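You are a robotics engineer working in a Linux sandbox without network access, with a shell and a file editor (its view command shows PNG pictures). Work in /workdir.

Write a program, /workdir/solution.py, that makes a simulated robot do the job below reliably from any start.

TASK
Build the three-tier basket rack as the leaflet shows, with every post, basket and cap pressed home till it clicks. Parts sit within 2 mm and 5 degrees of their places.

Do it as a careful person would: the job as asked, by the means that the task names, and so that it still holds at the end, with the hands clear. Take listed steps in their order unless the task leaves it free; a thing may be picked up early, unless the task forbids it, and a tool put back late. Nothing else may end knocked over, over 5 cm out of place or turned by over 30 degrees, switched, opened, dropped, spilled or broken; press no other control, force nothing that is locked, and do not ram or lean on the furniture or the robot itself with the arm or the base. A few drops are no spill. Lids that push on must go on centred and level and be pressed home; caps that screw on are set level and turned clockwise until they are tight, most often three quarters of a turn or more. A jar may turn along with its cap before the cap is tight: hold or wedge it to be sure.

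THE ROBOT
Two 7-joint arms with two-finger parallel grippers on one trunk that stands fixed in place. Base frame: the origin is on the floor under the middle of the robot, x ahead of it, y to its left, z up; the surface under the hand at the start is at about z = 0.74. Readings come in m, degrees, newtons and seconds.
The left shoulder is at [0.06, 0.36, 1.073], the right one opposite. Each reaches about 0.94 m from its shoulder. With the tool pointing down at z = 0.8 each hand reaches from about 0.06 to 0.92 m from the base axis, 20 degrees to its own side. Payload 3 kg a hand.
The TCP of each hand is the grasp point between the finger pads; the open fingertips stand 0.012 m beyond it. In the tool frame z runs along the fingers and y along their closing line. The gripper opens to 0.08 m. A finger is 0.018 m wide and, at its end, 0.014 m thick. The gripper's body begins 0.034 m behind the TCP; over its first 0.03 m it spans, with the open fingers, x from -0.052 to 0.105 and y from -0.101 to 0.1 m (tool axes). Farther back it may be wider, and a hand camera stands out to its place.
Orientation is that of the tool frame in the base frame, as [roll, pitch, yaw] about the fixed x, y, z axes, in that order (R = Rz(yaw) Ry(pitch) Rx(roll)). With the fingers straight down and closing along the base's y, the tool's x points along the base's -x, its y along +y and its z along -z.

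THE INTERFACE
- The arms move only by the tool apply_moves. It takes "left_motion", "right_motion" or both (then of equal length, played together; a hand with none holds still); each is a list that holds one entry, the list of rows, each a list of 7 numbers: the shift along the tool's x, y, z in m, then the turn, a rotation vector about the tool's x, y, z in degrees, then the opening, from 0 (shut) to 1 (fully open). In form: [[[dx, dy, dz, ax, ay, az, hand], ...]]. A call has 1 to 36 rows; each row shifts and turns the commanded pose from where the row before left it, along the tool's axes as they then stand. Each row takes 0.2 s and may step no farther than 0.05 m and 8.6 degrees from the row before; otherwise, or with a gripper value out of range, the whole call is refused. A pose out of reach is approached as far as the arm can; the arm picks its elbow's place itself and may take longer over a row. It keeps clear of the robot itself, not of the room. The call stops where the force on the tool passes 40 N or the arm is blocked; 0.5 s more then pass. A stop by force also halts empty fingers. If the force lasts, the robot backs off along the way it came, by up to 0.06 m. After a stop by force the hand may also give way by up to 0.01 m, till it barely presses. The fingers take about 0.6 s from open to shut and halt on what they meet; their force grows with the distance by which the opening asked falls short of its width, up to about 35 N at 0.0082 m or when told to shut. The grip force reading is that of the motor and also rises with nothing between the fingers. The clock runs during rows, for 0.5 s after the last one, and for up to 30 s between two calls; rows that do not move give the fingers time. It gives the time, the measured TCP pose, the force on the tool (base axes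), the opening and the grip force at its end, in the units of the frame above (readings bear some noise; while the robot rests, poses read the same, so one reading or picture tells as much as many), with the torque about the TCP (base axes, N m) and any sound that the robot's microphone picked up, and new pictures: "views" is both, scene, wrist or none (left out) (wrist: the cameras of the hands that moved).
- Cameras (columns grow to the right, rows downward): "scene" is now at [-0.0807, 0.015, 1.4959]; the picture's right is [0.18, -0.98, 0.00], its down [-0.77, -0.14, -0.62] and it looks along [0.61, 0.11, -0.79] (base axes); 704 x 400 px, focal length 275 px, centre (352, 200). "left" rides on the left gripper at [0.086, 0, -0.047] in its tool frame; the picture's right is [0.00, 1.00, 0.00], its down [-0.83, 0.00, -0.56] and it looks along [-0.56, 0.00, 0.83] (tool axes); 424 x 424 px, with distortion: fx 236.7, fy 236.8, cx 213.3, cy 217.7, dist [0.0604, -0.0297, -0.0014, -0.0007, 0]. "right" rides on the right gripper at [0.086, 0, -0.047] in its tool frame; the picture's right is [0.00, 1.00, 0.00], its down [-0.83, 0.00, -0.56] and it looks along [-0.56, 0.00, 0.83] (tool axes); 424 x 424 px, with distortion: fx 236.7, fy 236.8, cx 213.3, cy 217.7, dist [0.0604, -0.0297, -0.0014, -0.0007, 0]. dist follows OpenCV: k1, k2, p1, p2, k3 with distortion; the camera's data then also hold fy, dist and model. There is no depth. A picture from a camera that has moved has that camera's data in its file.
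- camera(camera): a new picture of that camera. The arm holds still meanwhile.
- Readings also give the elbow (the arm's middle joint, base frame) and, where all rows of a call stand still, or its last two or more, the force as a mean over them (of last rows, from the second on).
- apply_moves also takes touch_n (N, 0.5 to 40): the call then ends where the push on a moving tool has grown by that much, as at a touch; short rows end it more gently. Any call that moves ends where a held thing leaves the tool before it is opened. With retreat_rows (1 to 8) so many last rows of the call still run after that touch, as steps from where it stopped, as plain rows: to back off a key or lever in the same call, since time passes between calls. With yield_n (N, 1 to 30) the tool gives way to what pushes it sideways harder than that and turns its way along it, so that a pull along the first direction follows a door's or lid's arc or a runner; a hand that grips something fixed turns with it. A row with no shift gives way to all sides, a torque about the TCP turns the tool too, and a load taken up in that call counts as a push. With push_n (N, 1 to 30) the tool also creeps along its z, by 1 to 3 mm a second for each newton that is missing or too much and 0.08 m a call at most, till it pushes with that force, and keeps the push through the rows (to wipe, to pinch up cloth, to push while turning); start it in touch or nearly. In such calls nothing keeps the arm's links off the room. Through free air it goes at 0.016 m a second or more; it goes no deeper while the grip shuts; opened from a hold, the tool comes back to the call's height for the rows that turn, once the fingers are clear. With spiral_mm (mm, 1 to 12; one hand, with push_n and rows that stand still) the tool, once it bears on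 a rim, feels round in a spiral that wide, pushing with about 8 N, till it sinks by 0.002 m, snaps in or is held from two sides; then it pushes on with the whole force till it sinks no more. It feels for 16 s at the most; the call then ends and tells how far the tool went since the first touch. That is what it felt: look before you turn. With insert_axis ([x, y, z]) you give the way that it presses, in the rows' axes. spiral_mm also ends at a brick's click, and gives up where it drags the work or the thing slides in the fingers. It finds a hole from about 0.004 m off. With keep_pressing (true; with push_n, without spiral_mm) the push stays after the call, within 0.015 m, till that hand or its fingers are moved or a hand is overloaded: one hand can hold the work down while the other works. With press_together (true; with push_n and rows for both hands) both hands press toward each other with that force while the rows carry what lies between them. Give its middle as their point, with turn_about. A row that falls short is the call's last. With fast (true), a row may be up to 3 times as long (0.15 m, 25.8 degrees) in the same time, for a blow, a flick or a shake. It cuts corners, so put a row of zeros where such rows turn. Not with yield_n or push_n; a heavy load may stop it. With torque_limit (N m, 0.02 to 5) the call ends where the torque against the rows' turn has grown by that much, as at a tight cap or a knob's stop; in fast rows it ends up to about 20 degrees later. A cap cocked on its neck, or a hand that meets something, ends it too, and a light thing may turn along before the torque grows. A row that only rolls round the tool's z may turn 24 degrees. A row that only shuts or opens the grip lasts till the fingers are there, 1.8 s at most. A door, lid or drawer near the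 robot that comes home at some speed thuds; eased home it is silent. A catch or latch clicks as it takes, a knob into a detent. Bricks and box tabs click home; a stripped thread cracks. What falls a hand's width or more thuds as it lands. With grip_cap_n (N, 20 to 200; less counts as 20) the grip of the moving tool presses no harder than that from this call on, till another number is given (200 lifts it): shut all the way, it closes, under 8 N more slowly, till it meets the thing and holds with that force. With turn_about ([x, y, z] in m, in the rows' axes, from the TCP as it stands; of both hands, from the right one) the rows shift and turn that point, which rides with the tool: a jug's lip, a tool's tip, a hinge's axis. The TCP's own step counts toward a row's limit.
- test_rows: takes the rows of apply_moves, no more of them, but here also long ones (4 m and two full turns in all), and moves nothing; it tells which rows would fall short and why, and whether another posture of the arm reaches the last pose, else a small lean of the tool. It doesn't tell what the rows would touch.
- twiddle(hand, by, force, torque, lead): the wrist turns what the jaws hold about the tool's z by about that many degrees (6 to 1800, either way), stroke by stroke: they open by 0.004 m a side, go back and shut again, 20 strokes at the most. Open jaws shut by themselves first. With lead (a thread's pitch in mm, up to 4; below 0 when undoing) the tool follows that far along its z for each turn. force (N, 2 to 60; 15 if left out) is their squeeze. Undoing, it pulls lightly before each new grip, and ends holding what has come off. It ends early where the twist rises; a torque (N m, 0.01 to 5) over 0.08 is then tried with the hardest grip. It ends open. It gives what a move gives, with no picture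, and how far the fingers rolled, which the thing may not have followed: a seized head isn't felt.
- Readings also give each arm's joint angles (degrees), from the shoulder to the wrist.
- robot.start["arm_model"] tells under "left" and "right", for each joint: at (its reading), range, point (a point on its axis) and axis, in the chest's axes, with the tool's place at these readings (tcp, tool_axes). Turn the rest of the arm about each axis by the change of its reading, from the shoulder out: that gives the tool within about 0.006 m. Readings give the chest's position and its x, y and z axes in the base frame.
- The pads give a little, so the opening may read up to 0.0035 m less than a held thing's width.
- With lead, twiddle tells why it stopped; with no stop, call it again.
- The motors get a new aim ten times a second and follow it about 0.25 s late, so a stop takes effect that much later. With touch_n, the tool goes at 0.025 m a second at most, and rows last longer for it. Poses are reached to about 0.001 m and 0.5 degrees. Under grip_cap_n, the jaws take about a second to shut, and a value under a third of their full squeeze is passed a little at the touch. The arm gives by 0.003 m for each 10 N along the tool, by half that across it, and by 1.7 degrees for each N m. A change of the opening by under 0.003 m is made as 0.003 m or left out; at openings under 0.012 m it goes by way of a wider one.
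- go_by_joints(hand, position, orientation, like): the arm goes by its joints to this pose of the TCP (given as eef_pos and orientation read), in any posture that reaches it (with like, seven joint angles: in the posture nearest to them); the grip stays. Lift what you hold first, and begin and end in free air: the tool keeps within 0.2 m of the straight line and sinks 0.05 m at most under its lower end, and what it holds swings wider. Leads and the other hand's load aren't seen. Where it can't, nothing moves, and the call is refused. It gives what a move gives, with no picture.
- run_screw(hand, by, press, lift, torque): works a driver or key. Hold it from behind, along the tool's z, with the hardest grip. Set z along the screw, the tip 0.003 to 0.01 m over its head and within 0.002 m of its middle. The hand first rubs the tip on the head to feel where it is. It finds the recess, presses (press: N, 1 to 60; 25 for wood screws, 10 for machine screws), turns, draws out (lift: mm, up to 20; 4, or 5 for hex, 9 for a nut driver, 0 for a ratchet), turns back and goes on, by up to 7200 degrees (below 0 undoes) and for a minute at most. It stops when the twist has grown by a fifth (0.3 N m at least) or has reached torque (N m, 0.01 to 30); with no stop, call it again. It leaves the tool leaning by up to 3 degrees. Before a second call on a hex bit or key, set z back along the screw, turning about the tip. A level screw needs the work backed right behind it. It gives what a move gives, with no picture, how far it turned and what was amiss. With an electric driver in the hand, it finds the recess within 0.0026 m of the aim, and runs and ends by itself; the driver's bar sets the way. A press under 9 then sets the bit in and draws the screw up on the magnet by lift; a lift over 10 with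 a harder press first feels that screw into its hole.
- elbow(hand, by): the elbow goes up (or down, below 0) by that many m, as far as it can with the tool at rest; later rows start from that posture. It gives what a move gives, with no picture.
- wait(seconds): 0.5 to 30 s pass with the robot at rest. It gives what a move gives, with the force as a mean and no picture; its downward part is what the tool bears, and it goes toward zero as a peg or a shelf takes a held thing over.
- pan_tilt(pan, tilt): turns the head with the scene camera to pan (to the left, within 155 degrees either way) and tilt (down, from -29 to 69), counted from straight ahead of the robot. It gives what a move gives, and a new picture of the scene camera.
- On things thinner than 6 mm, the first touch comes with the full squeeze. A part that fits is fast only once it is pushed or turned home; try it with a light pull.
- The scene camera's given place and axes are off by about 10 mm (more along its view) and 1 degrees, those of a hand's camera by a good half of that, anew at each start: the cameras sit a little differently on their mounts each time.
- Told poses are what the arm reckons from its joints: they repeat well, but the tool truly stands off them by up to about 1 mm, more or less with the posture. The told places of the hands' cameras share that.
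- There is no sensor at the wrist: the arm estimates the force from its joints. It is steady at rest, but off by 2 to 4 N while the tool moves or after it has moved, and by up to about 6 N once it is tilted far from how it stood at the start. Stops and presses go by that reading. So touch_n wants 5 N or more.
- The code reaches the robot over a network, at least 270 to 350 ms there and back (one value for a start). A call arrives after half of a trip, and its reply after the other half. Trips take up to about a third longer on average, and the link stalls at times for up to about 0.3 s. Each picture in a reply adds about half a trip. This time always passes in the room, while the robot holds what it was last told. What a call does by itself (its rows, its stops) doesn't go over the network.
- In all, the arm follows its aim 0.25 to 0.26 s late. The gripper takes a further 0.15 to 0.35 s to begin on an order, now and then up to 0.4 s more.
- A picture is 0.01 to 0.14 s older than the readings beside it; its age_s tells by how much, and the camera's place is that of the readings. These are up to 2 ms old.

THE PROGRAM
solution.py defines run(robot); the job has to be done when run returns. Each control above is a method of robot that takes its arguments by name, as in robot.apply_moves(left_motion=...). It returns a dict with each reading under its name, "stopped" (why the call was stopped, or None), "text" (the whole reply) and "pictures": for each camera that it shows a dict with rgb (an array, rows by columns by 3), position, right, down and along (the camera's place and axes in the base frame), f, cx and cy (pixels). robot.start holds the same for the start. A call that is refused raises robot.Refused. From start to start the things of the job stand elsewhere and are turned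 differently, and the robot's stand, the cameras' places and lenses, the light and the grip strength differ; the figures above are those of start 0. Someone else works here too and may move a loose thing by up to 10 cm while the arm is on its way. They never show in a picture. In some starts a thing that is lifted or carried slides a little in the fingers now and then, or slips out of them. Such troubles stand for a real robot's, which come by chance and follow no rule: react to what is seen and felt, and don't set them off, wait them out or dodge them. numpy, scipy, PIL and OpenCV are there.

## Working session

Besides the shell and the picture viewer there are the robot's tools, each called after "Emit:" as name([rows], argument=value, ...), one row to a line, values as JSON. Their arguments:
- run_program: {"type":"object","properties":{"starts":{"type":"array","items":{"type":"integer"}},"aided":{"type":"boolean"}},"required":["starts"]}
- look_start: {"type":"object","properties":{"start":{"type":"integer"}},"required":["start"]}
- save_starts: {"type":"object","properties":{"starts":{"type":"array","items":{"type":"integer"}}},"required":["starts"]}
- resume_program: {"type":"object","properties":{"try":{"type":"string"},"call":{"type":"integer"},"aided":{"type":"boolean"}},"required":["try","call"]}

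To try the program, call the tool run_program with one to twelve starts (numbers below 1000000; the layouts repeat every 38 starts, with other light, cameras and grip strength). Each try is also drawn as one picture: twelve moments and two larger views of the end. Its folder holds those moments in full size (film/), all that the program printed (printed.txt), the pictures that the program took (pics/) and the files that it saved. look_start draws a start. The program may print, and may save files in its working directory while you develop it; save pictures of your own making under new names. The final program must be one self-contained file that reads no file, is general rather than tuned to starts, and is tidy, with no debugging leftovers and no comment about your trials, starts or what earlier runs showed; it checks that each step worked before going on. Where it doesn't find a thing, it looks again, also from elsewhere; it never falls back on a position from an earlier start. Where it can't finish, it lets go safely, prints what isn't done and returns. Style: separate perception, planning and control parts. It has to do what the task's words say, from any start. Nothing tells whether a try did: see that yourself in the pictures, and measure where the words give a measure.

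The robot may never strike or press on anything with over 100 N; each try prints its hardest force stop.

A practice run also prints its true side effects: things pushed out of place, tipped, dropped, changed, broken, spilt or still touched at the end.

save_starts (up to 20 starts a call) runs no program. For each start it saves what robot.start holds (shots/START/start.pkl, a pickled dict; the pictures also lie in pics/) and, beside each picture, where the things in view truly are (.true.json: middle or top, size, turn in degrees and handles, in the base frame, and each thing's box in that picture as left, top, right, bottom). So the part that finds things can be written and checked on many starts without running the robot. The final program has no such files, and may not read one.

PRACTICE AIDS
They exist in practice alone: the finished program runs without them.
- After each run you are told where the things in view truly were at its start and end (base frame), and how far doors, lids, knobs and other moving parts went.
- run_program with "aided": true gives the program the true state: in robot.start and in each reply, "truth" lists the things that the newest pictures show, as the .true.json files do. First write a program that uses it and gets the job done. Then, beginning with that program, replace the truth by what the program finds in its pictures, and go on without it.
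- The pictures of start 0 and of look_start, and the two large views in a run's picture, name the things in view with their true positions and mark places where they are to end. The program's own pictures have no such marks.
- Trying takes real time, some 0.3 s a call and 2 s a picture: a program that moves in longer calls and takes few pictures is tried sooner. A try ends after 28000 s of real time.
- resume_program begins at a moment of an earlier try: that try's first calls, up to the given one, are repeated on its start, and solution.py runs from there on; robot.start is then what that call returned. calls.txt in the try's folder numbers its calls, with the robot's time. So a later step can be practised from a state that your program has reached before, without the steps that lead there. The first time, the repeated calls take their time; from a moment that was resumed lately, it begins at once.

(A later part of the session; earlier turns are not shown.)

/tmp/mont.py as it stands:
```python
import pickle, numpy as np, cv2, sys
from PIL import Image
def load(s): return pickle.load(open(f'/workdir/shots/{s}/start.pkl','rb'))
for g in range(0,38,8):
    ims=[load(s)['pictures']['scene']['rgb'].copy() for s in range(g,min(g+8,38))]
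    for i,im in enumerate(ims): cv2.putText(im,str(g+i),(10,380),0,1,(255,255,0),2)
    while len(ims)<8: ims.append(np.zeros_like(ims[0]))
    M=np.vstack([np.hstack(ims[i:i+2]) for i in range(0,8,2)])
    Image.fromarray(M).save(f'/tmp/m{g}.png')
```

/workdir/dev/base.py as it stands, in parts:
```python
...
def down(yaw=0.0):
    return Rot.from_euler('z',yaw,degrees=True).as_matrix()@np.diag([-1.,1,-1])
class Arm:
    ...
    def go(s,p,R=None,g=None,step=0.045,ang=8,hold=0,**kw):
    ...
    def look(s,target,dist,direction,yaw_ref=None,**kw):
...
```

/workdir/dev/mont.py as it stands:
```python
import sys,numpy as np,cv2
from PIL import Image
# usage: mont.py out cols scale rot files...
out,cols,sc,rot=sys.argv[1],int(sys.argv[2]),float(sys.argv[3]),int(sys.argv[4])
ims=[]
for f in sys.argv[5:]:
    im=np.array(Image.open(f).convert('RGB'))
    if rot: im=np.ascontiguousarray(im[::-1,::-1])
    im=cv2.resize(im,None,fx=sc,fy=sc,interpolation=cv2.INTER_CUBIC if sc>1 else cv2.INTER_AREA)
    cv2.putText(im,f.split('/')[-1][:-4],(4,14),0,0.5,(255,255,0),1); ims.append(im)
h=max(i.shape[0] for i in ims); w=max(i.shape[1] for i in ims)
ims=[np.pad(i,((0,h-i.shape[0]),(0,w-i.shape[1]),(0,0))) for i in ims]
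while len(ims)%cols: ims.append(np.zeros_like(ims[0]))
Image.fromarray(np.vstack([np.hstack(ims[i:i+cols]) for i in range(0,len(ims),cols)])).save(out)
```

```bash
cd /workdir; ls runs/006_start0/pics/*.png | xargs -n1 basename | tr '\n' ' '; F=($(ls runs/006_start0/pics/*.png | grep -v 000_)); python3 dev/mont.py /tmp/a.png 3 1.5 1 ${F[0]} ${F[1]} ${F[2]} ${F[5]} ${F[6]} ${F[7]} 
```

```text
000_left.png 000_right.png 000_scene.png 001_right.png 003_right.png 006_right.png 010_left.png 011_left.png 013_left.png 017_right.png 020_right.png 026_left.png 
```

View /tmp/a.png

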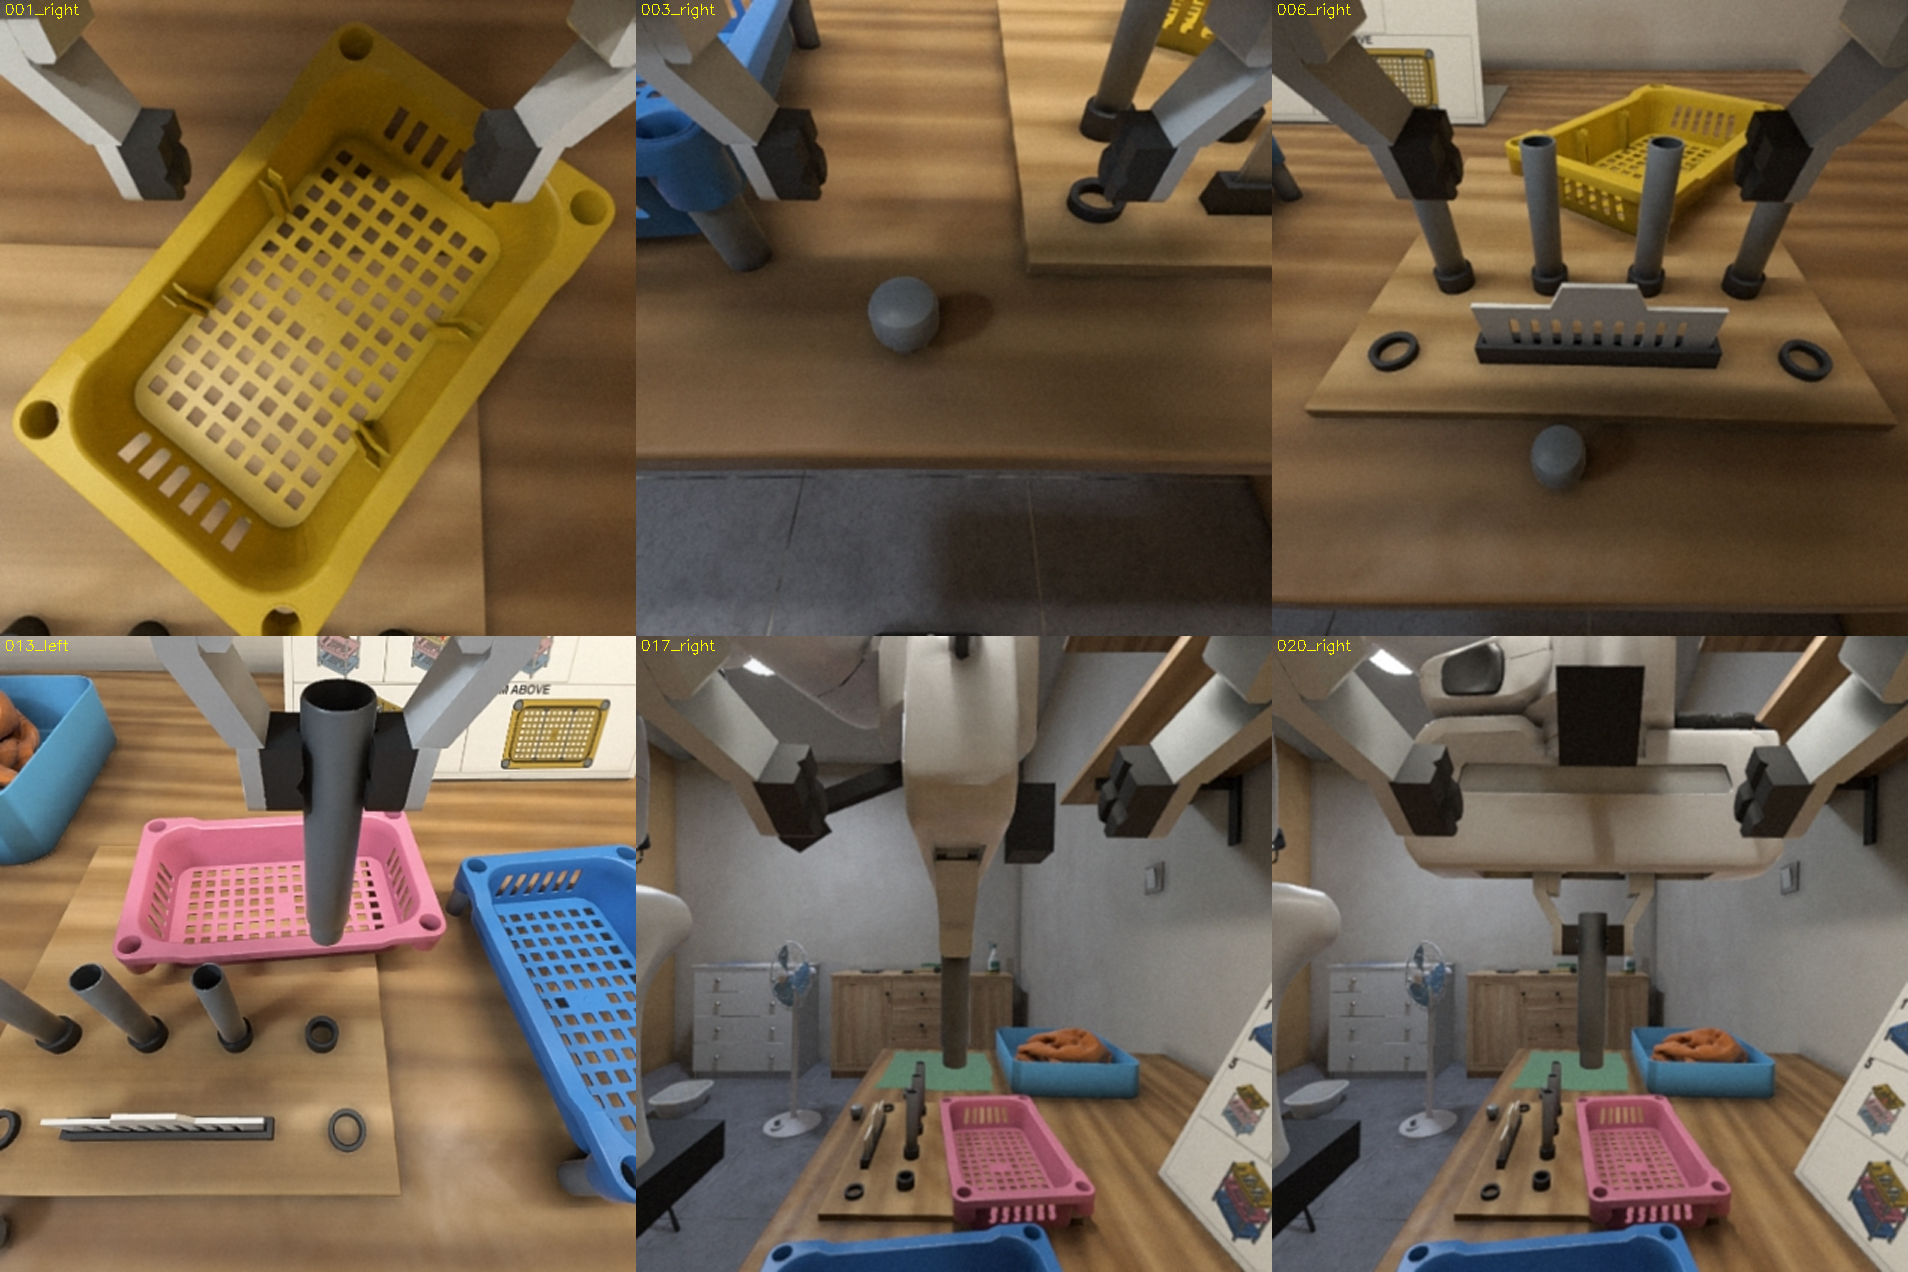

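```bash
cd /workdir; cat dev/base.py > solution.py; cat >> solution.py <<'EOF'

def run(robot):
    L=Arm(robot,'left'); Rr=Arm(robot,'right')
    def show(rep,n): print(rep['clock'],rep[n+'_eef_pos'],rep[n+'_orientation'],rep[n+'_finger_gap'],rep['stopped'])
    def views(A,t):
        for yaw,lean,d in [(0,0.1,0.22),(0,0.7,0.2),(70,0.5,0.2),(-70,0.5,0.2),(-70,0.0,0.2),(0,0.2,0.32)]:
            c,s=np.cos(np.radians(yaw)),np.sin(np.radians(yaw))
            show(A.look(t,d,[lean*c,lean*s,-1],yaw_ref=[-s,c,0],hold=2),A.n)
    Rr.go([0.55,-0.35,1.05])
    views(L,[0.523,0.118,0.77])
    L.go([0.5,0.4,1.05],down())
    views(Rr,[0.523,0.118,0.77])
    Rr.go([0.55,-0.25,1.05],down())
    views(Rr,[0.666,-0.257,0.77])
    Rr.go([0.55,-0.3,1.05],down())
    # pick pink by its far long wall
    yaw=96; c,s=np.cos(np.radians(yaw)),np.sin(np.radians(yaw))
    g=np.array([0.614,0.348,0])+0.066*np.array([s,-c,0])
    L.go([g[0],g[1],0.9],down(yaw-180),g=0.55)
    show(L.go([g[0],g[1],0.785],hold=1,views='wrist'),'left')
    show(L.go(L.p,g=0,hold=4,views='wrist'),'left')
    show(L.go([g[0],g[1],0.95],hold=2,views='wrist'),'left')
    L.go([0.62,0.2,1.12])
    Rr.go([0.55,-0.2,1.1])
    show(Rr.look([0.55,0.09,1.1],0.16,[0,1,0.0],yaw_ref=[-1,0,0],hold=1),'right')
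    show(Rr.look([0.55,0.12,1.1],0.16,[0,1,0.5],yaw_ref=[-1,0,0],hold=1),'right')
    robot.camera(camera='left')
EOF
```

```text
(no output)
```

Emit:
run_program(starts=[0], aided=true)

```text
start 0: the program ran to its end; ended at 83 s after 31 calls; force stops 0; side effects: rack middle is still touched; picture: runs/007_start0/film.png
truly, at the start (base frame, m): footed blue basket middle [0.523, 0.118, 0.767], turned 6.0 degrees; white basket divider middle [0.436, 0.405, 0.774], turned -90.0 degrees; white basket divider middle [0.447, -0.202, 0.774], turned -91.0 degrees; pink basket middle [0.614, 0.348, 0.772], turned 96.0 degrees; yellow basket middle [0.666, -0.257, 0.772], turned 142.0 degrees; grey post middle [0.494, 0.495, 0.793], turned 90.0 degrees; grey post middle [0.494, 0.435, 0.793], turned 90.0 degrees; grey post middle [0.494, 0.375, 0.793], turned 90.0 degrees; grey post middle [0.494, 0.315, 0.793], turned 90.0 degrees; grey post middle [0.507, -0.114, 0.793], turned 89.0 degrees; grey post middle [0.505, -0.174, 0.793], turned 89.0 degrees; grey post middle [0.504, -0.234, 0.793], turned 89.0 degrees; grey post middle [0.503, -0.294, 0.793], turned 89.0 degrees; grey dome cap middle [0.465, 0.575, 0.752], turned -82.0 degrees; grey dome cap middle [0.385, 0.494, 0.752], turned -176.0 degrees; grey dome cap middle [0.389, -0.022, 0.752], turned -16.0 degrees
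truly, at the end (base frame, m): footed blue basket middle [0.523, 0.118, 0.767], turned 6.0 degrees; white basket divider middle [0.436, 0.405, 0.774], turned -90.0 degrees; white basket divider middle [0.447, -0.202, 0.774], turned -91.0 degrees; pink basket middle [0.555, 0.193, 1.099], turned 96.0 degrees; yellow basket middle [0.666, -0.257, 0.772], turned 142.0 degrees; grey post middle [0.494, 0.495, 0.793], turned 90.0 degrees; grey post middle [0.494, 0.435, 0.793], turned 90.0 degrees; grey post middle [0.494, 0.375, 0.793], turned 90.0 degrees; grey post middle [0.494, 0.315, 0.793], turned 90.0 degrees; grey post middle [0.507, -0.114, 0.793], turned 89.0 degrees; grey post middle [0.505, -0.174, 0.793], turned 89.0 degrees; grey post middle [0.504, -0.234, 0.793], turned 89.0 degrees; grey post middle [0.503, -0.294, 0.793], turned 89.0 degrees; grey dome cap middle [0.465, 0.575, 0.752], turned -82.0 degrees; grey dome cap middle [0.385, 0.494, 0.752], turned -176.0 degrees; grey dome cap middle [0.389, -0.022, 0.752], turned -16.0 degrees
3.9 [0.5547, 0.1177, 0.9063] [179.9, -28.8, -179.9] 0.0799 None
6.0 [0.495, 0.1181, 0.8882] [180.0, 0.9, -179.8] 0.0799 None
9.2 [0.5195, 0.1078, 0.8904] [-180.0, -7.9, -110.1] 0.0799 None
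14.2 [0.519, 0.1276, 0.891] [180.0, -7.9, 110.1] 0.0799 None
16.4 [0.5377, 0.0765, 0.8825] [180.0, -34.2, 110.0] 0.0799 None
19.6 [0.5207, 0.1179, 1.0072] [179.8, -22.8, -179.7] 0.0799 None
25.4 [0.554, 0.1174, 0.9066] [179.8, -28.6, 180.0] 0.0799 None
27.6 [0.495, 0.1175, 0.8882] [-179.9, 0.6, 179.9] 0.0799 None
30.8 [0.5197, 0.1073, 0.8906] [180.0, -7.7, -110.0] 0.0799 None
35.8 [0.5194, 0.1273, 0.891] [179.9, -7.7, 110.0] 0.0799 None
38.0 [0.5383, 0.0756, 0.8821] [179.9, -34.4, 110.2] 0.0799 None
41.1 [0.521, 0.1172, 1.0064] [179.8, -23.1, -179.9] 0.0799 None
46.1 [0.6964, -0.2577, 0.9066] [180.0, -28.6, 180.0] 0.0799 None
48.3 [0.6366, -0.2574, 0.8883] [179.8, 0.6, 179.8] 0.0799 None
51.6 [0.6613, -0.2676, 0.8914] [179.9, -7.7, -110.2] 0.0799 None
56.5 [0.6615, -0.2474, 0.8906] [-179.9, -7.7, 109.9] 0.0799 None
58.7 [0.6806, -0.2996, 0.8826] [179.9, -34.3, 110.0] 0.0799 None
61.9 [0.6628, -0.2578, 1.007] [-180.0, -23.0, 179.8] 0.0799 None
68.3 [0.679, 0.3548, 0.7853] [-179.9, 0.0, 95.8] 0.044 None
70.7 [0.6789, 0.3547, 0.7863] [-179.5, 0.0, 95.7] 0.015 None
72.8 [0.679, 0.3554, 0.9507] [180.0, 0.0, 95.9] 0.014 None
80.3 [0.5496, 0.0163, 1.1454] [180.0, 55.9, -89.9] 0.0799 None
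82.3 [0.5496, 0.034, 1.1076] [-179.1, 82.4, -89.2] 0.0799 None
```

```bash
cd /workdir; ls runs/007_start0/pics/*.png | xargs -n1 basename | tr '\n' ' '; F=($(ls runs/007_start0/pics/*.png | grep -v 000_)); python3 dev/mont.py /tmp/a.png 3 1.5 1 ${F[1]} ${F[18]} ${F[20]} ${F[21]} ${F[22]} ${F[23]} 
```

```text
000_left.png 000_right.png 000_scene.png 002_left.png 003_left.png 005_left.png 006_left.png 008_left.png 009_left.png 012_right.png 014_right.png 015_right.png 017_right.png 019_right.png 020_right.png 023_right.png 024_right.png 026_right.png 027_right.png 029_right.png 030_right.png 034_left.png 036_left.png 037_left.png 041_right.png 043_right.png 044_left.png 
```

View /tmp/a.png

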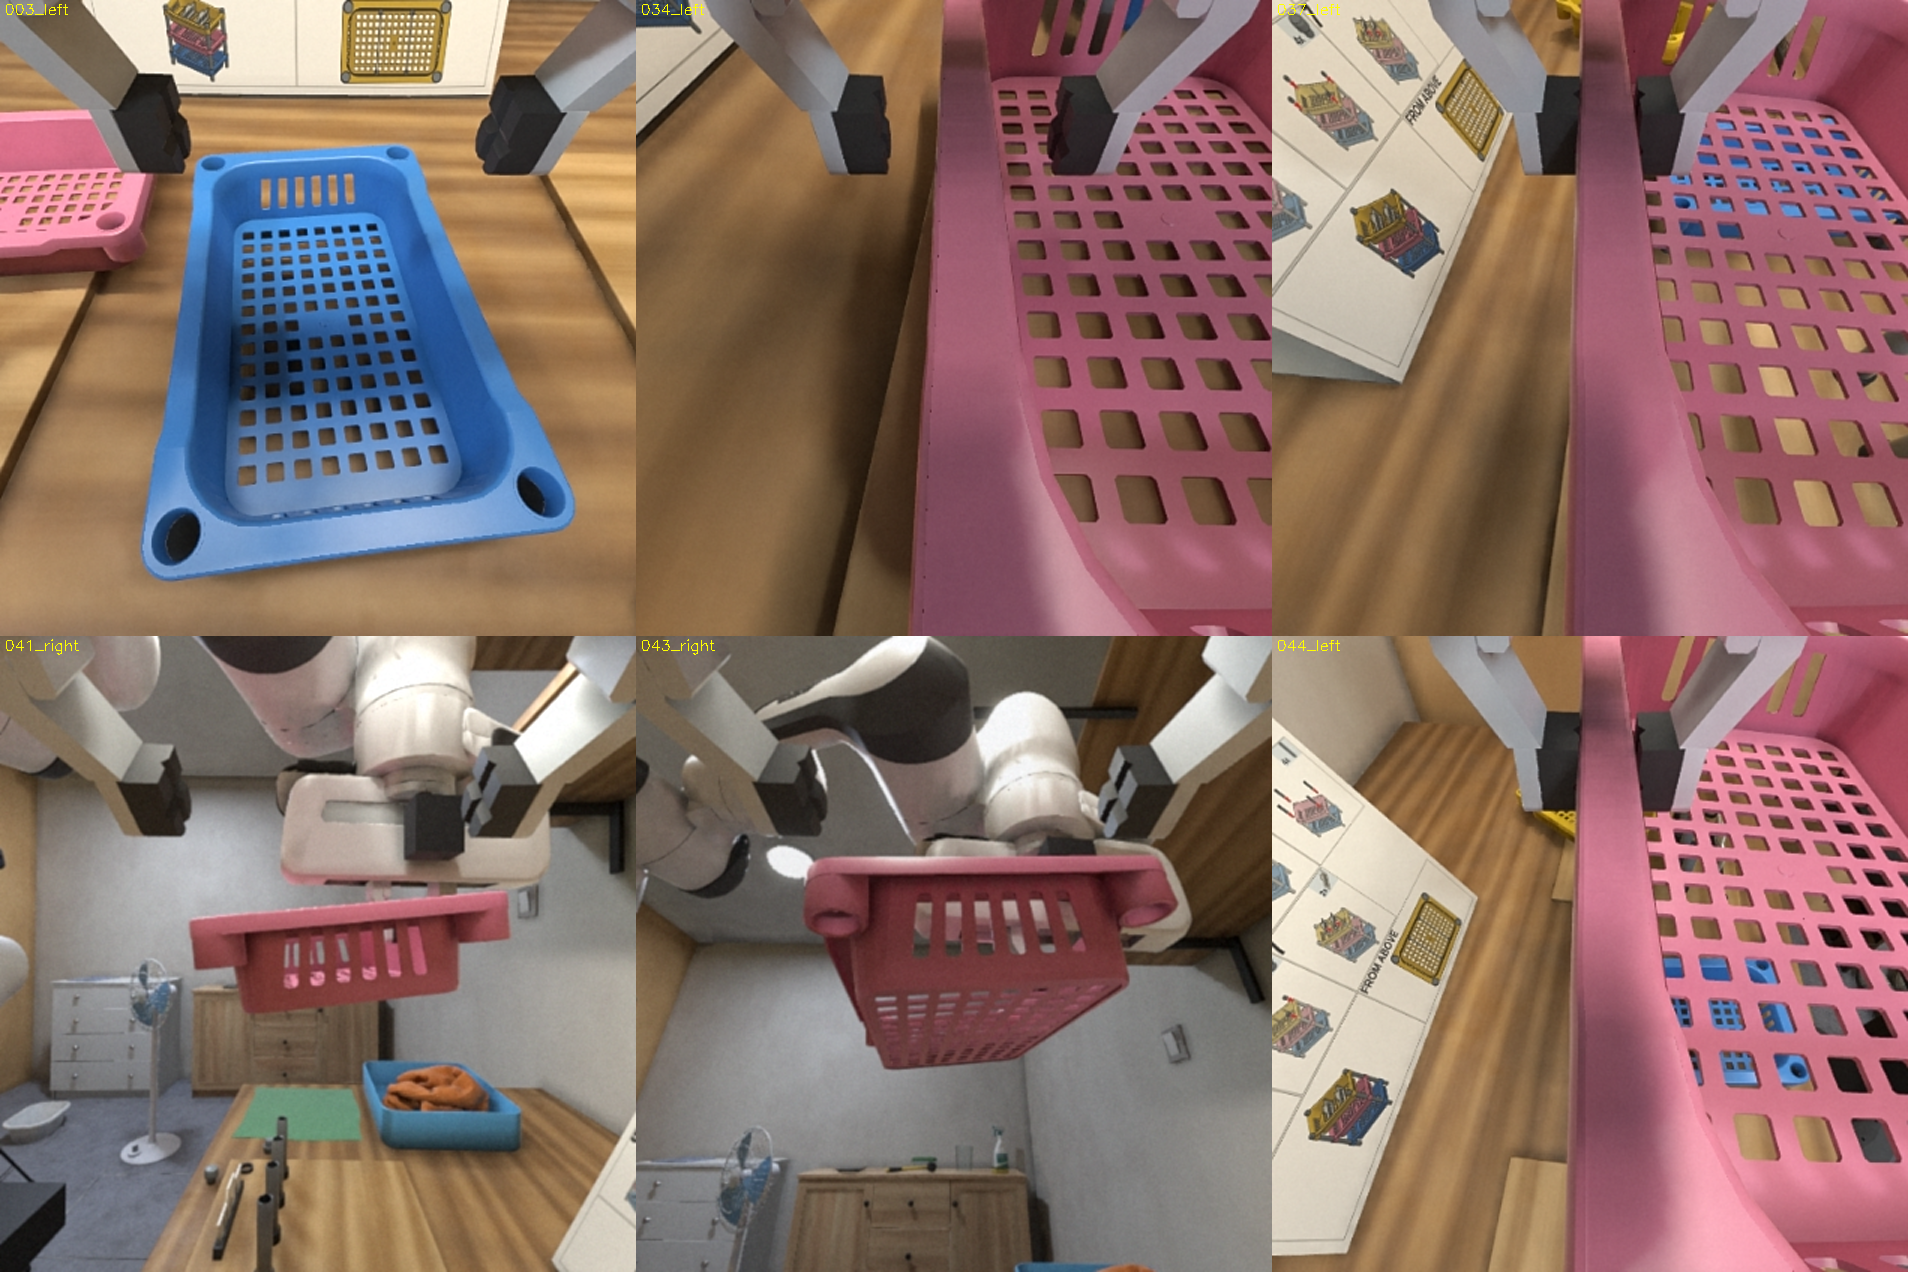

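```bash
cd /workdir; cat > dev/cam.py <<'EOF'
import numpy as np, cv2, json, glob
from scipy.spatial.transform import Rotation as Rot
from scipy.optimize import least_squares
from scipy import ndimage
from PIL import Image
def loadpic(f):
    d=json.load(open(f[:-4]+'.json')); d['rgb']=np.array(Image.open(f).convert('RGB')); return d
class V:
    def __init__(s,pic,name=None):
        s.rgb=pic['rgb']; s.name=name
        s.R0=Rot.from_matrix(np.column_stack([pic['right'],pic['down'],pic['along']])).as_matrix(); s.p0=np.array(pic['position'],float)
        s.f=np.array([pic['f'],pic.get('fy',pic['f'])]); s.c=np.array([pic['cx'],pic['cy']]); s.k=np.array(pic.get('dist',[0]*5),float)
        s.set(np.zeros(6))
    def set(s,m):
        s.R=s.R0@Rot.from_rotvec(m[3:]).as_matrix(); s.p=s.p0+s.R0@m[:3]
    def proj(s,P):
        q=(np.asarray(P,float)-s.p)@s.R; x=q[...,0]/q[...,2]; y=q[...,1]/q[...,2]; r=x*x+y*y; k=s.k
        g=1+k[0]*r+k[1]*r*r
        return np.stack([x*g+2*k[2]*x*y+k[3]*(r+2*x*x), y*g+k[2]*(r+2*y*y)+2*k[3]*x*y],-1)*s.f+s.c
    def ray(s,uv):
        K=np.array([[s.f[0],0,s.c[0]],[0,s.f[1],s.c[1]],[0,0,1]])
        n=cv2.undistortPoints(np.asarray(uv,float).reshape(-1,1,2),K,s.k).reshape(-1,2)
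        return np.column_stack([n,np.ones(len(n))])@s.R.T
    def warp(s,img,T,xs,ys,z):
        X,Y=np.meshgrid(xs,ys); P=np.stack([X,Y,np.full_like(X,z)],-1)@T[:3,:3].T+T[:3,3]
        uv=s.proj(P).astype(np.float32)
        return cv2.remap(img,uv[...,0],uv[...,1],cv2.INTER_CUBIC)
def pose(p,rv):
    T=np.eye(4); T[:3,:3]=Rot.from_rotvec(rv).as_matrix(); T[:3,3]=p; return T
EOF
cat > /tmp/t.py <<'EOF'
import sys; sys.path.insert(0,'/workdir/dev')
from cam import *
xs=np.arange(-.13,.13,.0005); ys=np.arange(-.09,.09,.0005)
rows=[]
for f,T,zf in [('002_left',pose([.523,.118,.794],[0,0,np.radians(6)]),-0.044),('023_right',pose([.666,-.257,.795],[0,0,np.radians(142)]),-.045)]:
    v=V(loadpic(f'/workdir/runs/007_start0/pics/{f}.png'))
    a=v.warp(v.rgb,T,xs,ys,zf).astype(float); s=a.sum(2)+30
    ft=(a[...,2]-a[...,0])/s if 'left' in f else (2*a[...,1]-a[...,0]-a[...,2])/s
    g=np.clip((ft-ft.min())/(ft.max()-ft.min())*255,0,255)
    rows.append(np.hstack([a,v.warp(v.rgb,T,xs,ys,0),np.dstack([g]*3)]))
Image.fromarray(np.vstack(rows).astype(np.uint8)).save('/tmp/a.png')
EOF
python3 /tmp/t.py
```

```text
(no output)
```

View /tmp/a.png

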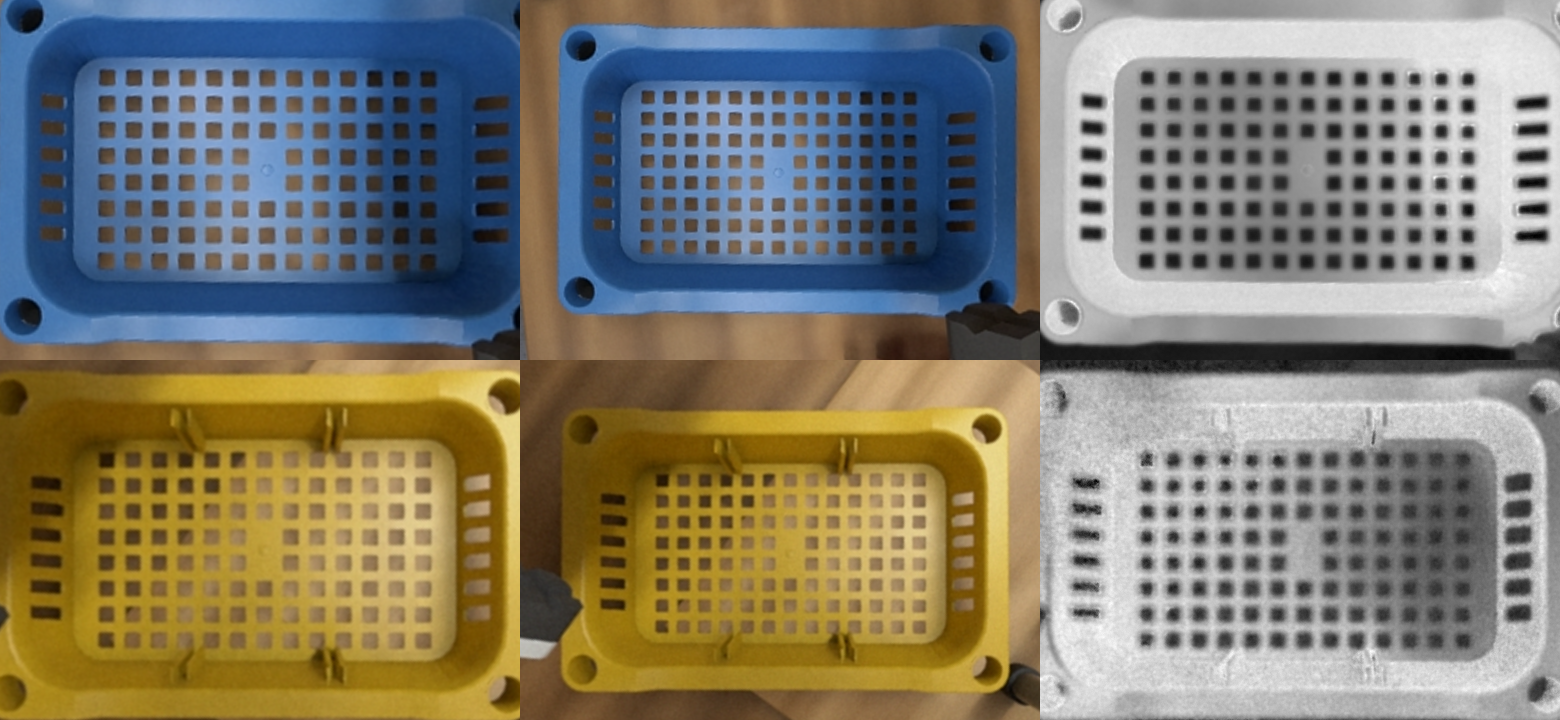

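```bash
cd /workdir; cat > dev/grid.py <<'EOF'
from cam import *
W={'blue':np.array([-1,0,1.]),'pink':np.array([1,-2,1.]),'yellow':np.array([-1,2,-1.])}
IJ=np.array([(i,j) for i in np.arange(13)-6 for j in np.arange(8)-3.5 if not(i==0 and abs(j)<1)])
RES=.0005
XS=np.arange(-210,211)*RES; YS=np.arange(-150,151)*RES
def response(v,T,col):
    a=v.rgb.astype(np.float32); ft=(a@W[col].astype(np.float32))/(a.sum(2)+40)
    w=v.warp(ft,T,XS,YS,0)
    return cv2.GaussianBlur(w,(0,0),11)-cv2.GaussianBlur(w,(0,0),4.5)
def coarse(v,T,col,pitch):
    r=response(v,T,col); best=(-1e9,)
    G=IJ*pitch
    for sc in np.arange(.94,1.061,.015):
      for yaw in np.radians(np.arange(-4,4.1,1)):
        c,s=np.cos(yaw),np.sin(yaw); g=sc*G@np.array([[c,s],[-s,c]])
        i=np.round(g/RES).astype(int)+[210,150]
        acc=sum(r[y-20:y+21,x-20:x+21] for x,y in i)
        k=np.unravel_index(acc.argmax(),acc.shape)
        if acc.max()>best[0]: best=(acc.max(),g+(np.array(k[::-1])-20)*RES)
    return r,best[1]
def peaks(v,T,r,g):
    out=[];val=[]
    for x,y in np.round(g/RES).astype(int)+[210,150]:
        p=r[y-6:y+7,x-6:x+7]; a,b=np.unravel_index(p.argmax(),p.shape)
        if min(a,b)==0 or max(a,b)==12: out.append([np.nan]*2); val.append(0); continue
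        dx=.5*(p[a,b-1]-p[a,b+1])/(p[a,b-1]-2*p[a,b]+p[a,b+1]); dy=.5*(p[a-1,b]-p[a+1,b])/(p[a-1,b]-2*p[a,b]+p[a+1,b])
        out.append([(x+b-6+dx-210)*RES,(y+a-6+dy-150)*RES]); val.append(p[a,b])
    out=np.array(out); val=np.array(val); ok=val>0.4*np.percentile(val,75)
    P=np.column_stack([out,np.zeros(len(out))])@T[:3,:3].T+T[:3,3]
    return ok,v.proj(P)
EOF
cat > /tmp/t.py <<'EOF'
import sys; sys.path.insert(0,'/workdir/dev')
from grid import *
import pickle
D='/workdir/runs/007_start0/pics/'
sets=[('blue',0,['002_left','003_left','005_left','006_left','008_left','009_left']),('blue',1,['012_right','014_right','015_right','017_right','019_right','020_right']),('yellow',1,['023_right','024_right','026_right','027_right','029_right','030_right'])]
x=np.r_[np.zeros(12),[.523,.118,.75,0,0,np.radians(6)],[.666,-.257,.75,0,0,np.radians(142)],.0133,.0131]
def unpack(x): return [x[:6],x[6:12]],{'blue':pose(x[12:15],x[15:18]),'yellow':pose(x[18:21],x[21:24])},x[24:26]
for it in range(2):
    M,Ts,pitch=unpack(x); obs=[]
    for col,h,fs in sets:
        for f in fs:
            v=V(loadpic(D+f+'.png')); v.set(M[h]); T=Ts[col]
            if it==0: r,g=coarse(v,T,col,pitch)
            else: r,g=response(v,T,col),IJ*pitch
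            ok,uv=peaks(v,T,r,g); obs.append((v,h,col,ok,uv,f))
    def res(x,sep=False):
        M,Ts,pitch=unpack(x); out=[]
        for v,h,col,ok,uv,f in obs:
            v.set(M[h]); T=Ts[col]; P=np.column_stack([IJ*pitch,np.zeros(len(IJ))])@T[:3,:3].T+T[:3,3]
            out.append((v.proj(P)-uv)[ok])
        return out if sep else np.concatenate(out).ravel()
    x=least_squares(res,x,loss='soft_l1',f_scale=.4,x_scale=1e-3).x
    for o,r in zip(obs,res(x,True)): 
        if it: print(o[5],len(r),r.mean(0).round(2),r.std(0).round(2))
    print('mountL',(x[:3]*1e3).round(2),np.degrees(x[3:6]).round(2),'mountR',(x[6:9]*1e3).round(2),np.degrees(x[9:12]).round(2))
    print(x[12:15].round(4),np.degrees(x[15:18]).round(2),x[18:21].round(4),np.degrees(x[21:24]).round(2),x[24:]*1e3)
np.save('/tmp/ba0.npy',x)
EOF
time python3 /tmp/t.py
```

```text
mountL [ 4.89 -2.97 -2.08] [ 0.12 -0.08 -0.39] mountR [ 2.91  1.29 -6.16] [-0.76  0.05 -0.69]
[0.5234 0.118  0.75  ] [-0.05 -0.14  6.66] [ 0.6657 -0.2565  0.7514] [ 2.0000e-02 -2.0000e-02  1.4273e+02] [13.46425413 13.20243334]
002_left 102 [ 0.24 -0.07] [0.15 0.1 ]
003_left 94 [0.37 0.13] [0.26 0.18]
005_left 102 [0.05 0.77] [0.14 0.12]
006_left 102 [-0.32 -0.27] [0.14 0.13]
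008_left 102 [-0.32 -0.3 ] [0.18 0.16]
009_left 102 [0.05 0.04] [0.14 0.09]
012_right 102 [-0.24  0.22] [0.19 0.15]
014_right 94 [-0.48 -0.14] [0.27 0.17]
015_right 102 [-0.16 -0.47] [0.12 0.11]
017_right 102 [0.11 0.17] [0.12 0.11]
019_right 102 [0.2  0.27] [0.11 0.15]
020_right 102 [-0.05 -0.04] [0.14 0.08]
023_right 91 [ 0.08 -0.08] [0.19 0.18]
024_right 102 [-0.09 -0.13] [0.19 0.2 ]
026_right 96 [ 0.14 -0.02] [0.27 0.22]
027_right 102 [0.18 0.19] [0.2  0.19]
029_right 97 [ 0.16 -0.05] [0.2  0.16]
030_right 102 [-0.02 -0.05] [0.16 0.17]
mountL [ 4.89 -2.97 -2.07] [ 0.12 -0.08 -0.39] mountR [ 2.91  1.29 -6.17] [-0.76  0.05 -0.69]
[0.5234 0.118  0.75  ] [-0.05 -0.14  6.67] [ 0.6657 -0.2565  0.7514] [ 2.0000e-02 -4.0000e-02  1.4274e+02] [13.46421478 13.20121897]
real	0m2.452s
user	0m2.828s
sys	0m0.283s
```

```bash
cd /workdir; cat >> dev/grid.py <<'EOF'
PITCH=np.array([.013464,.0132])
GP=np.column_stack([IJ*PITCH,np.zeros(len(IJ))])
def tf(T,P): return np.asarray(P,float)@T[:3,:3].T+T[:3,3]
def pnp(v,T,col,first=False):
    for it in range(3):
        if first and it==0: r,g=coarse(v,T,col,PITCH)
        else: r,g=response(v,T,col),IJ*PITCH
        ok,uv=peaks(v,T,r,g)
        x=least_squares(lambda x:(v.proj(tf(T@pose(x[:3],x[3:]),GP))-uv)[ok].ravel(),np.zeros(6),loss='soft_l1',f_scale=.4,x_scale=1e-3).x
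        T=T@pose(x[:3],x[3:])
    return T
EOF
cat > /tmp/t.py <<'EOF'
import sys; sys.path.insert(0,'/workdir/dev')
from grid import *
D='/workdir/runs/007_start0/pics/'
x=np.load('/tmp/ba0.npy'); M=[x[:6],x[6:12]]; Ts={'blue':pose(x[12:15],x[15:18]),'yellow':pose(x[18:21],x[21:24])}
sets=[('blue',0,['002_left','003_left','005_left','006_left','008_left']),('blue',1,['012_right','014_right','015_right','017_right','019_right']),('yellow',1,['023_right','024_right','026_right','027_right','029_right'])]
vs=[]
for col,h,fs in sets:
    for f in fs:
        v=V(loadpic(D+f+'.png')); v.set(M[h]); v.T=pnp(v,Ts[col],col); v.col=col; vs.append(v)
th=np.linspace(0,2*np.pi,32,endpoint=False); ring=np.column_stack([np.cos(th),np.sin(th),0*th])
for col in ['blue','yellow']:
    def score(p):
        a,b,h,r=p; tot=0
        for v in vs:
            if v.col!=col: continue
            g=np.log(v.rgb.astype(float).sum(2)+30)
            for sx in(-1,1):
                for sy in(-1,1):
                    c=np.array([sx*a,sy*b,h])
                    s=[ndimage.map_coordinates(g,v.proj(tf(v.T,c+ring*(r+d))).T[::-1],order=1) for d in(-.0006,.0006)]
                    tot+=np.clip(s[1]-s[0],-.3,.3).mean()
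        return -tot
    from scipy.optimize import minimize
    r=minimize(lambda p:score(p*1e-3),[104,62,43.5,7.5],method='Nelder-Mead',options=dict(xatol=.01,fatol=1e-4,initial_simplex=np.array([104,62,43.5,7.5])+np.vstack([np.zeros(4),np.eye(4)]))); print(col,r.x,r.fun)
xs=np.arange(-.125,.125,.00033333); ys=np.arange(-.08,.08,.00033333)
ims=[]
for k in [10,11,12,13]:
    v=vs[k]; im=v.warp(v.rgb,v.T,xs,ys,r.x[2]*1e-3 ).copy()
    for X in range(-120,121,20):
        cv2.line(im,(int((X+125)*3),0),(int((X+125)*3),8),(0,0,255))
    for sx in(-1,1):
        for sy in(-1,1):
            cv2.circle(im,(int((sx*r.x[0]+125)*3),int((sy*r.x[1]+80)*3)),int(r.x[3]*3),(255,0,0))
    cv2.rectangle(im,(27,18),(27+232*3,18+148*3),(0,0,255))
    ims.append(im)
Image.fromarray(np.vstack([np.hstack(ims[:2]),np.hstack(ims[2:])])).save('/tmp/a.png')
import pickle; pickle.dump(vs,open('/tmp/vs.pkl','wb'))
EOF
time python3 /tmp/t.py
```

```text
blue [104.2663347   62.27788078  44.05595805   7.63973113] -9.56510734943895
yellow [104.46548206  62.25397075  43.97960103   7.491184  ] -4.674468294742724
real	0m7.594s
user	0m7.065s
sys	0m0.643s
```

View /tmp/a.png

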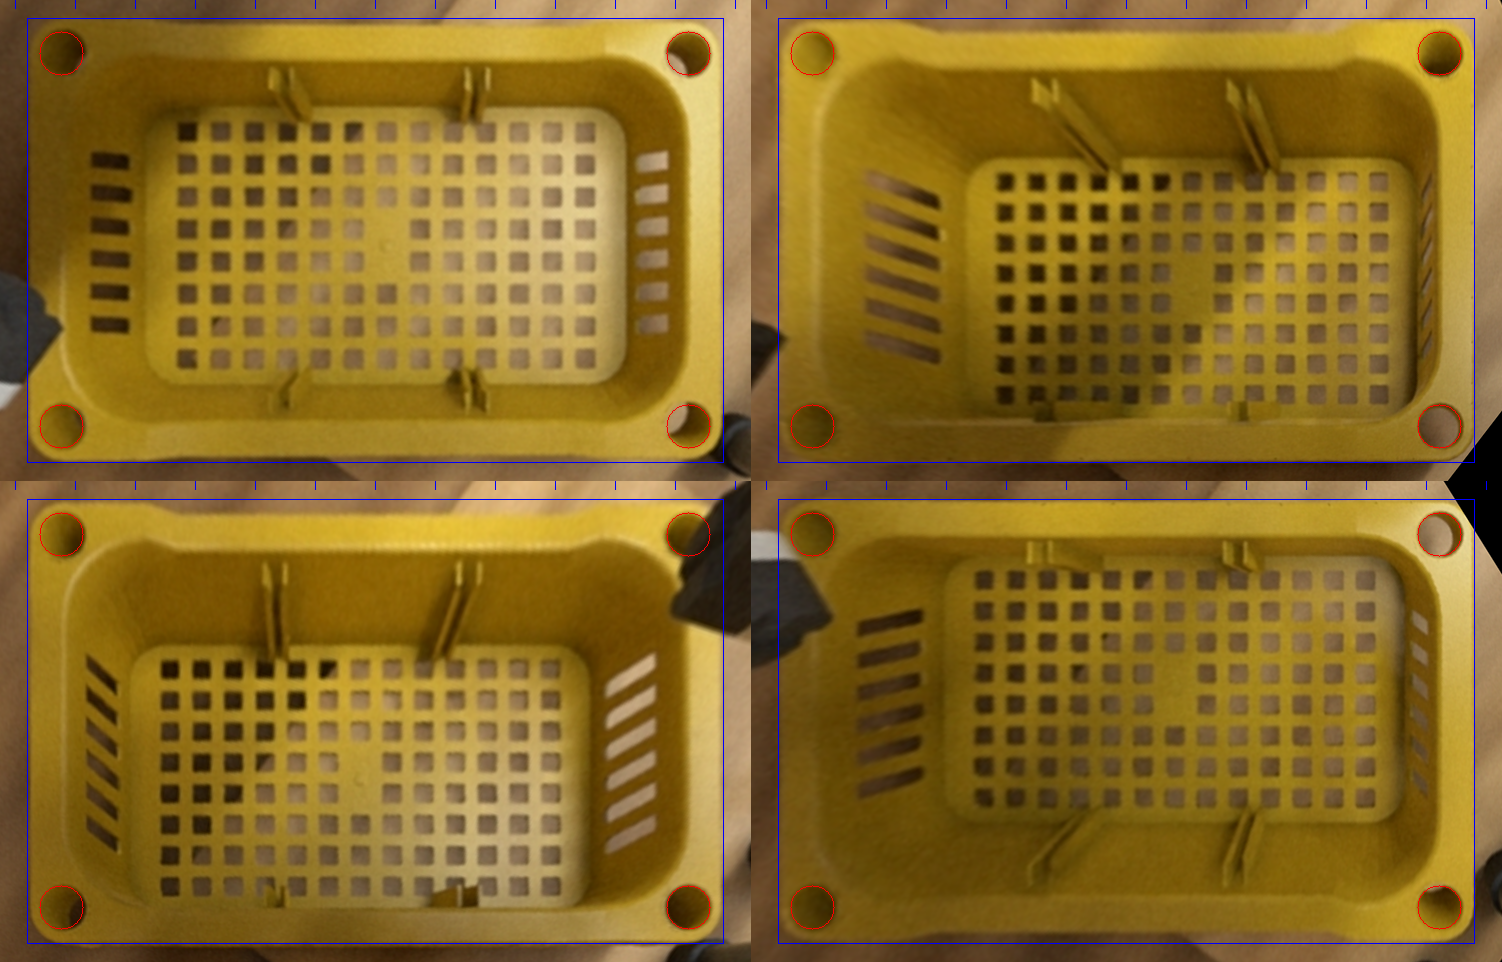

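```bash
cd /workdir; cat > /tmp/t.py <<'EOF'
import sys; sys.path.insert(0,'/workdir/dev')
from grid import *
import pickle
vs=pickle.load(open('/tmp/vs.pkl','rb'))
def tri(pts):
    A=np.zeros((3,3));b=np.zeros(3)
    for k,(u,w) in pts:
        v=vs[k]; c=np.linalg.inv(v.T)@np.r_[v.p,1]; c=c[:3]; P=np.array([u/3e3-.125,w/3e3-.08,.044]); d=P-c; d/=np.linalg.norm(d)
        M=np.eye(3)-np.outer(d,d); A+=M; b+=M@c
    return (np.linalg.solve(A,b)*1e3).round(1)
print(tri([(10,(477,75)),(11,(486,88)),(12,(469,91)),(13,(484,74))]))
print(tri([(10,(282,76)),(11,(294,88)),(12,(275,92)),(13,(290,73))]))
print('inner rim edge mid',tri([(10,(375,61)),(11,(385,71)),(12,(368,71)),(13,(384,56))]))
print('outer rim edge mid',tri([(10,(375,24)),(11,(385,32)),(12,(368,33)),(13,(384,19))]))
x=np.load('/tmp/ba0.npy'); M=[x[:6],x[6:12]]
D='/workdir/runs/006_start0/pics/'
def plane(f,h,o,ex,ey,xs,ys,sc):
    v=V(loadpic(f)); v.set(M[h]); T=np.eye(4); T[:3,0]=ex; T[:3,1]=ey; T[:3,2]=np.cross(ex,ey); T[:3,3]=o
    im=v.warp(v.rgb,T,np.arange(*xs,1/sc)*1e-3,np.arange(*ys,1/sc)*1e-3,0)
    im=np.clip(im*1.5,0,255).astype(np.uint8)
    for X in range(xs[0],xs[1],5): cv2.line(im,(int((X-xs[0])*sc),0),(int((X-xs[0])*sc),12 if X%10==0 else 6),(255,0,0))
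    for Y in range(ys[0],ys[1],5): cv2.line(im,(0,int((Y-ys[0])*sc)),(12 if Y%10==0 else 6,int((Y-ys[0])*sc)),(255,0,0))
    return im
a=plane(D+'020_right.png',1,[.55,.08,1.05],[1,0,0],[0,0,-1],(-40,40),(-40,90),6)
b=plane(D+'017_right.png',1,[.55,.08,1.05],[1,0,0],[0,0,-1],(-40,40),(-40,90),6)
c=plane(D+'006_right.png',1,[.447,-.202,.799],[0,-1,0],[0,0,-1],(-70,70),(-10,55),6)
d=plane('/workdir/runs/007_start0/pics/041_right.png',1,[.565,.193-.104,1.11],[1,0,0],[0,0,-1],(-90,50),(-25,40),6)
Image.fromarray(np.hstack([a,b,np.vstack([c,d])])).save('/tmp/a.png')
EOF
time python3 /tmp/t.py
```

```text
[ 34.3 -56.3  36.9]
[-33.3 -56.5  36.3]
inner rim edge mid [ -0.8 -62.1  37.1]
outer rim edge mid [ -0.7 -75.   37.4]
real	0m1.275s
user	0m1.361s
sys	0m0.100s
```

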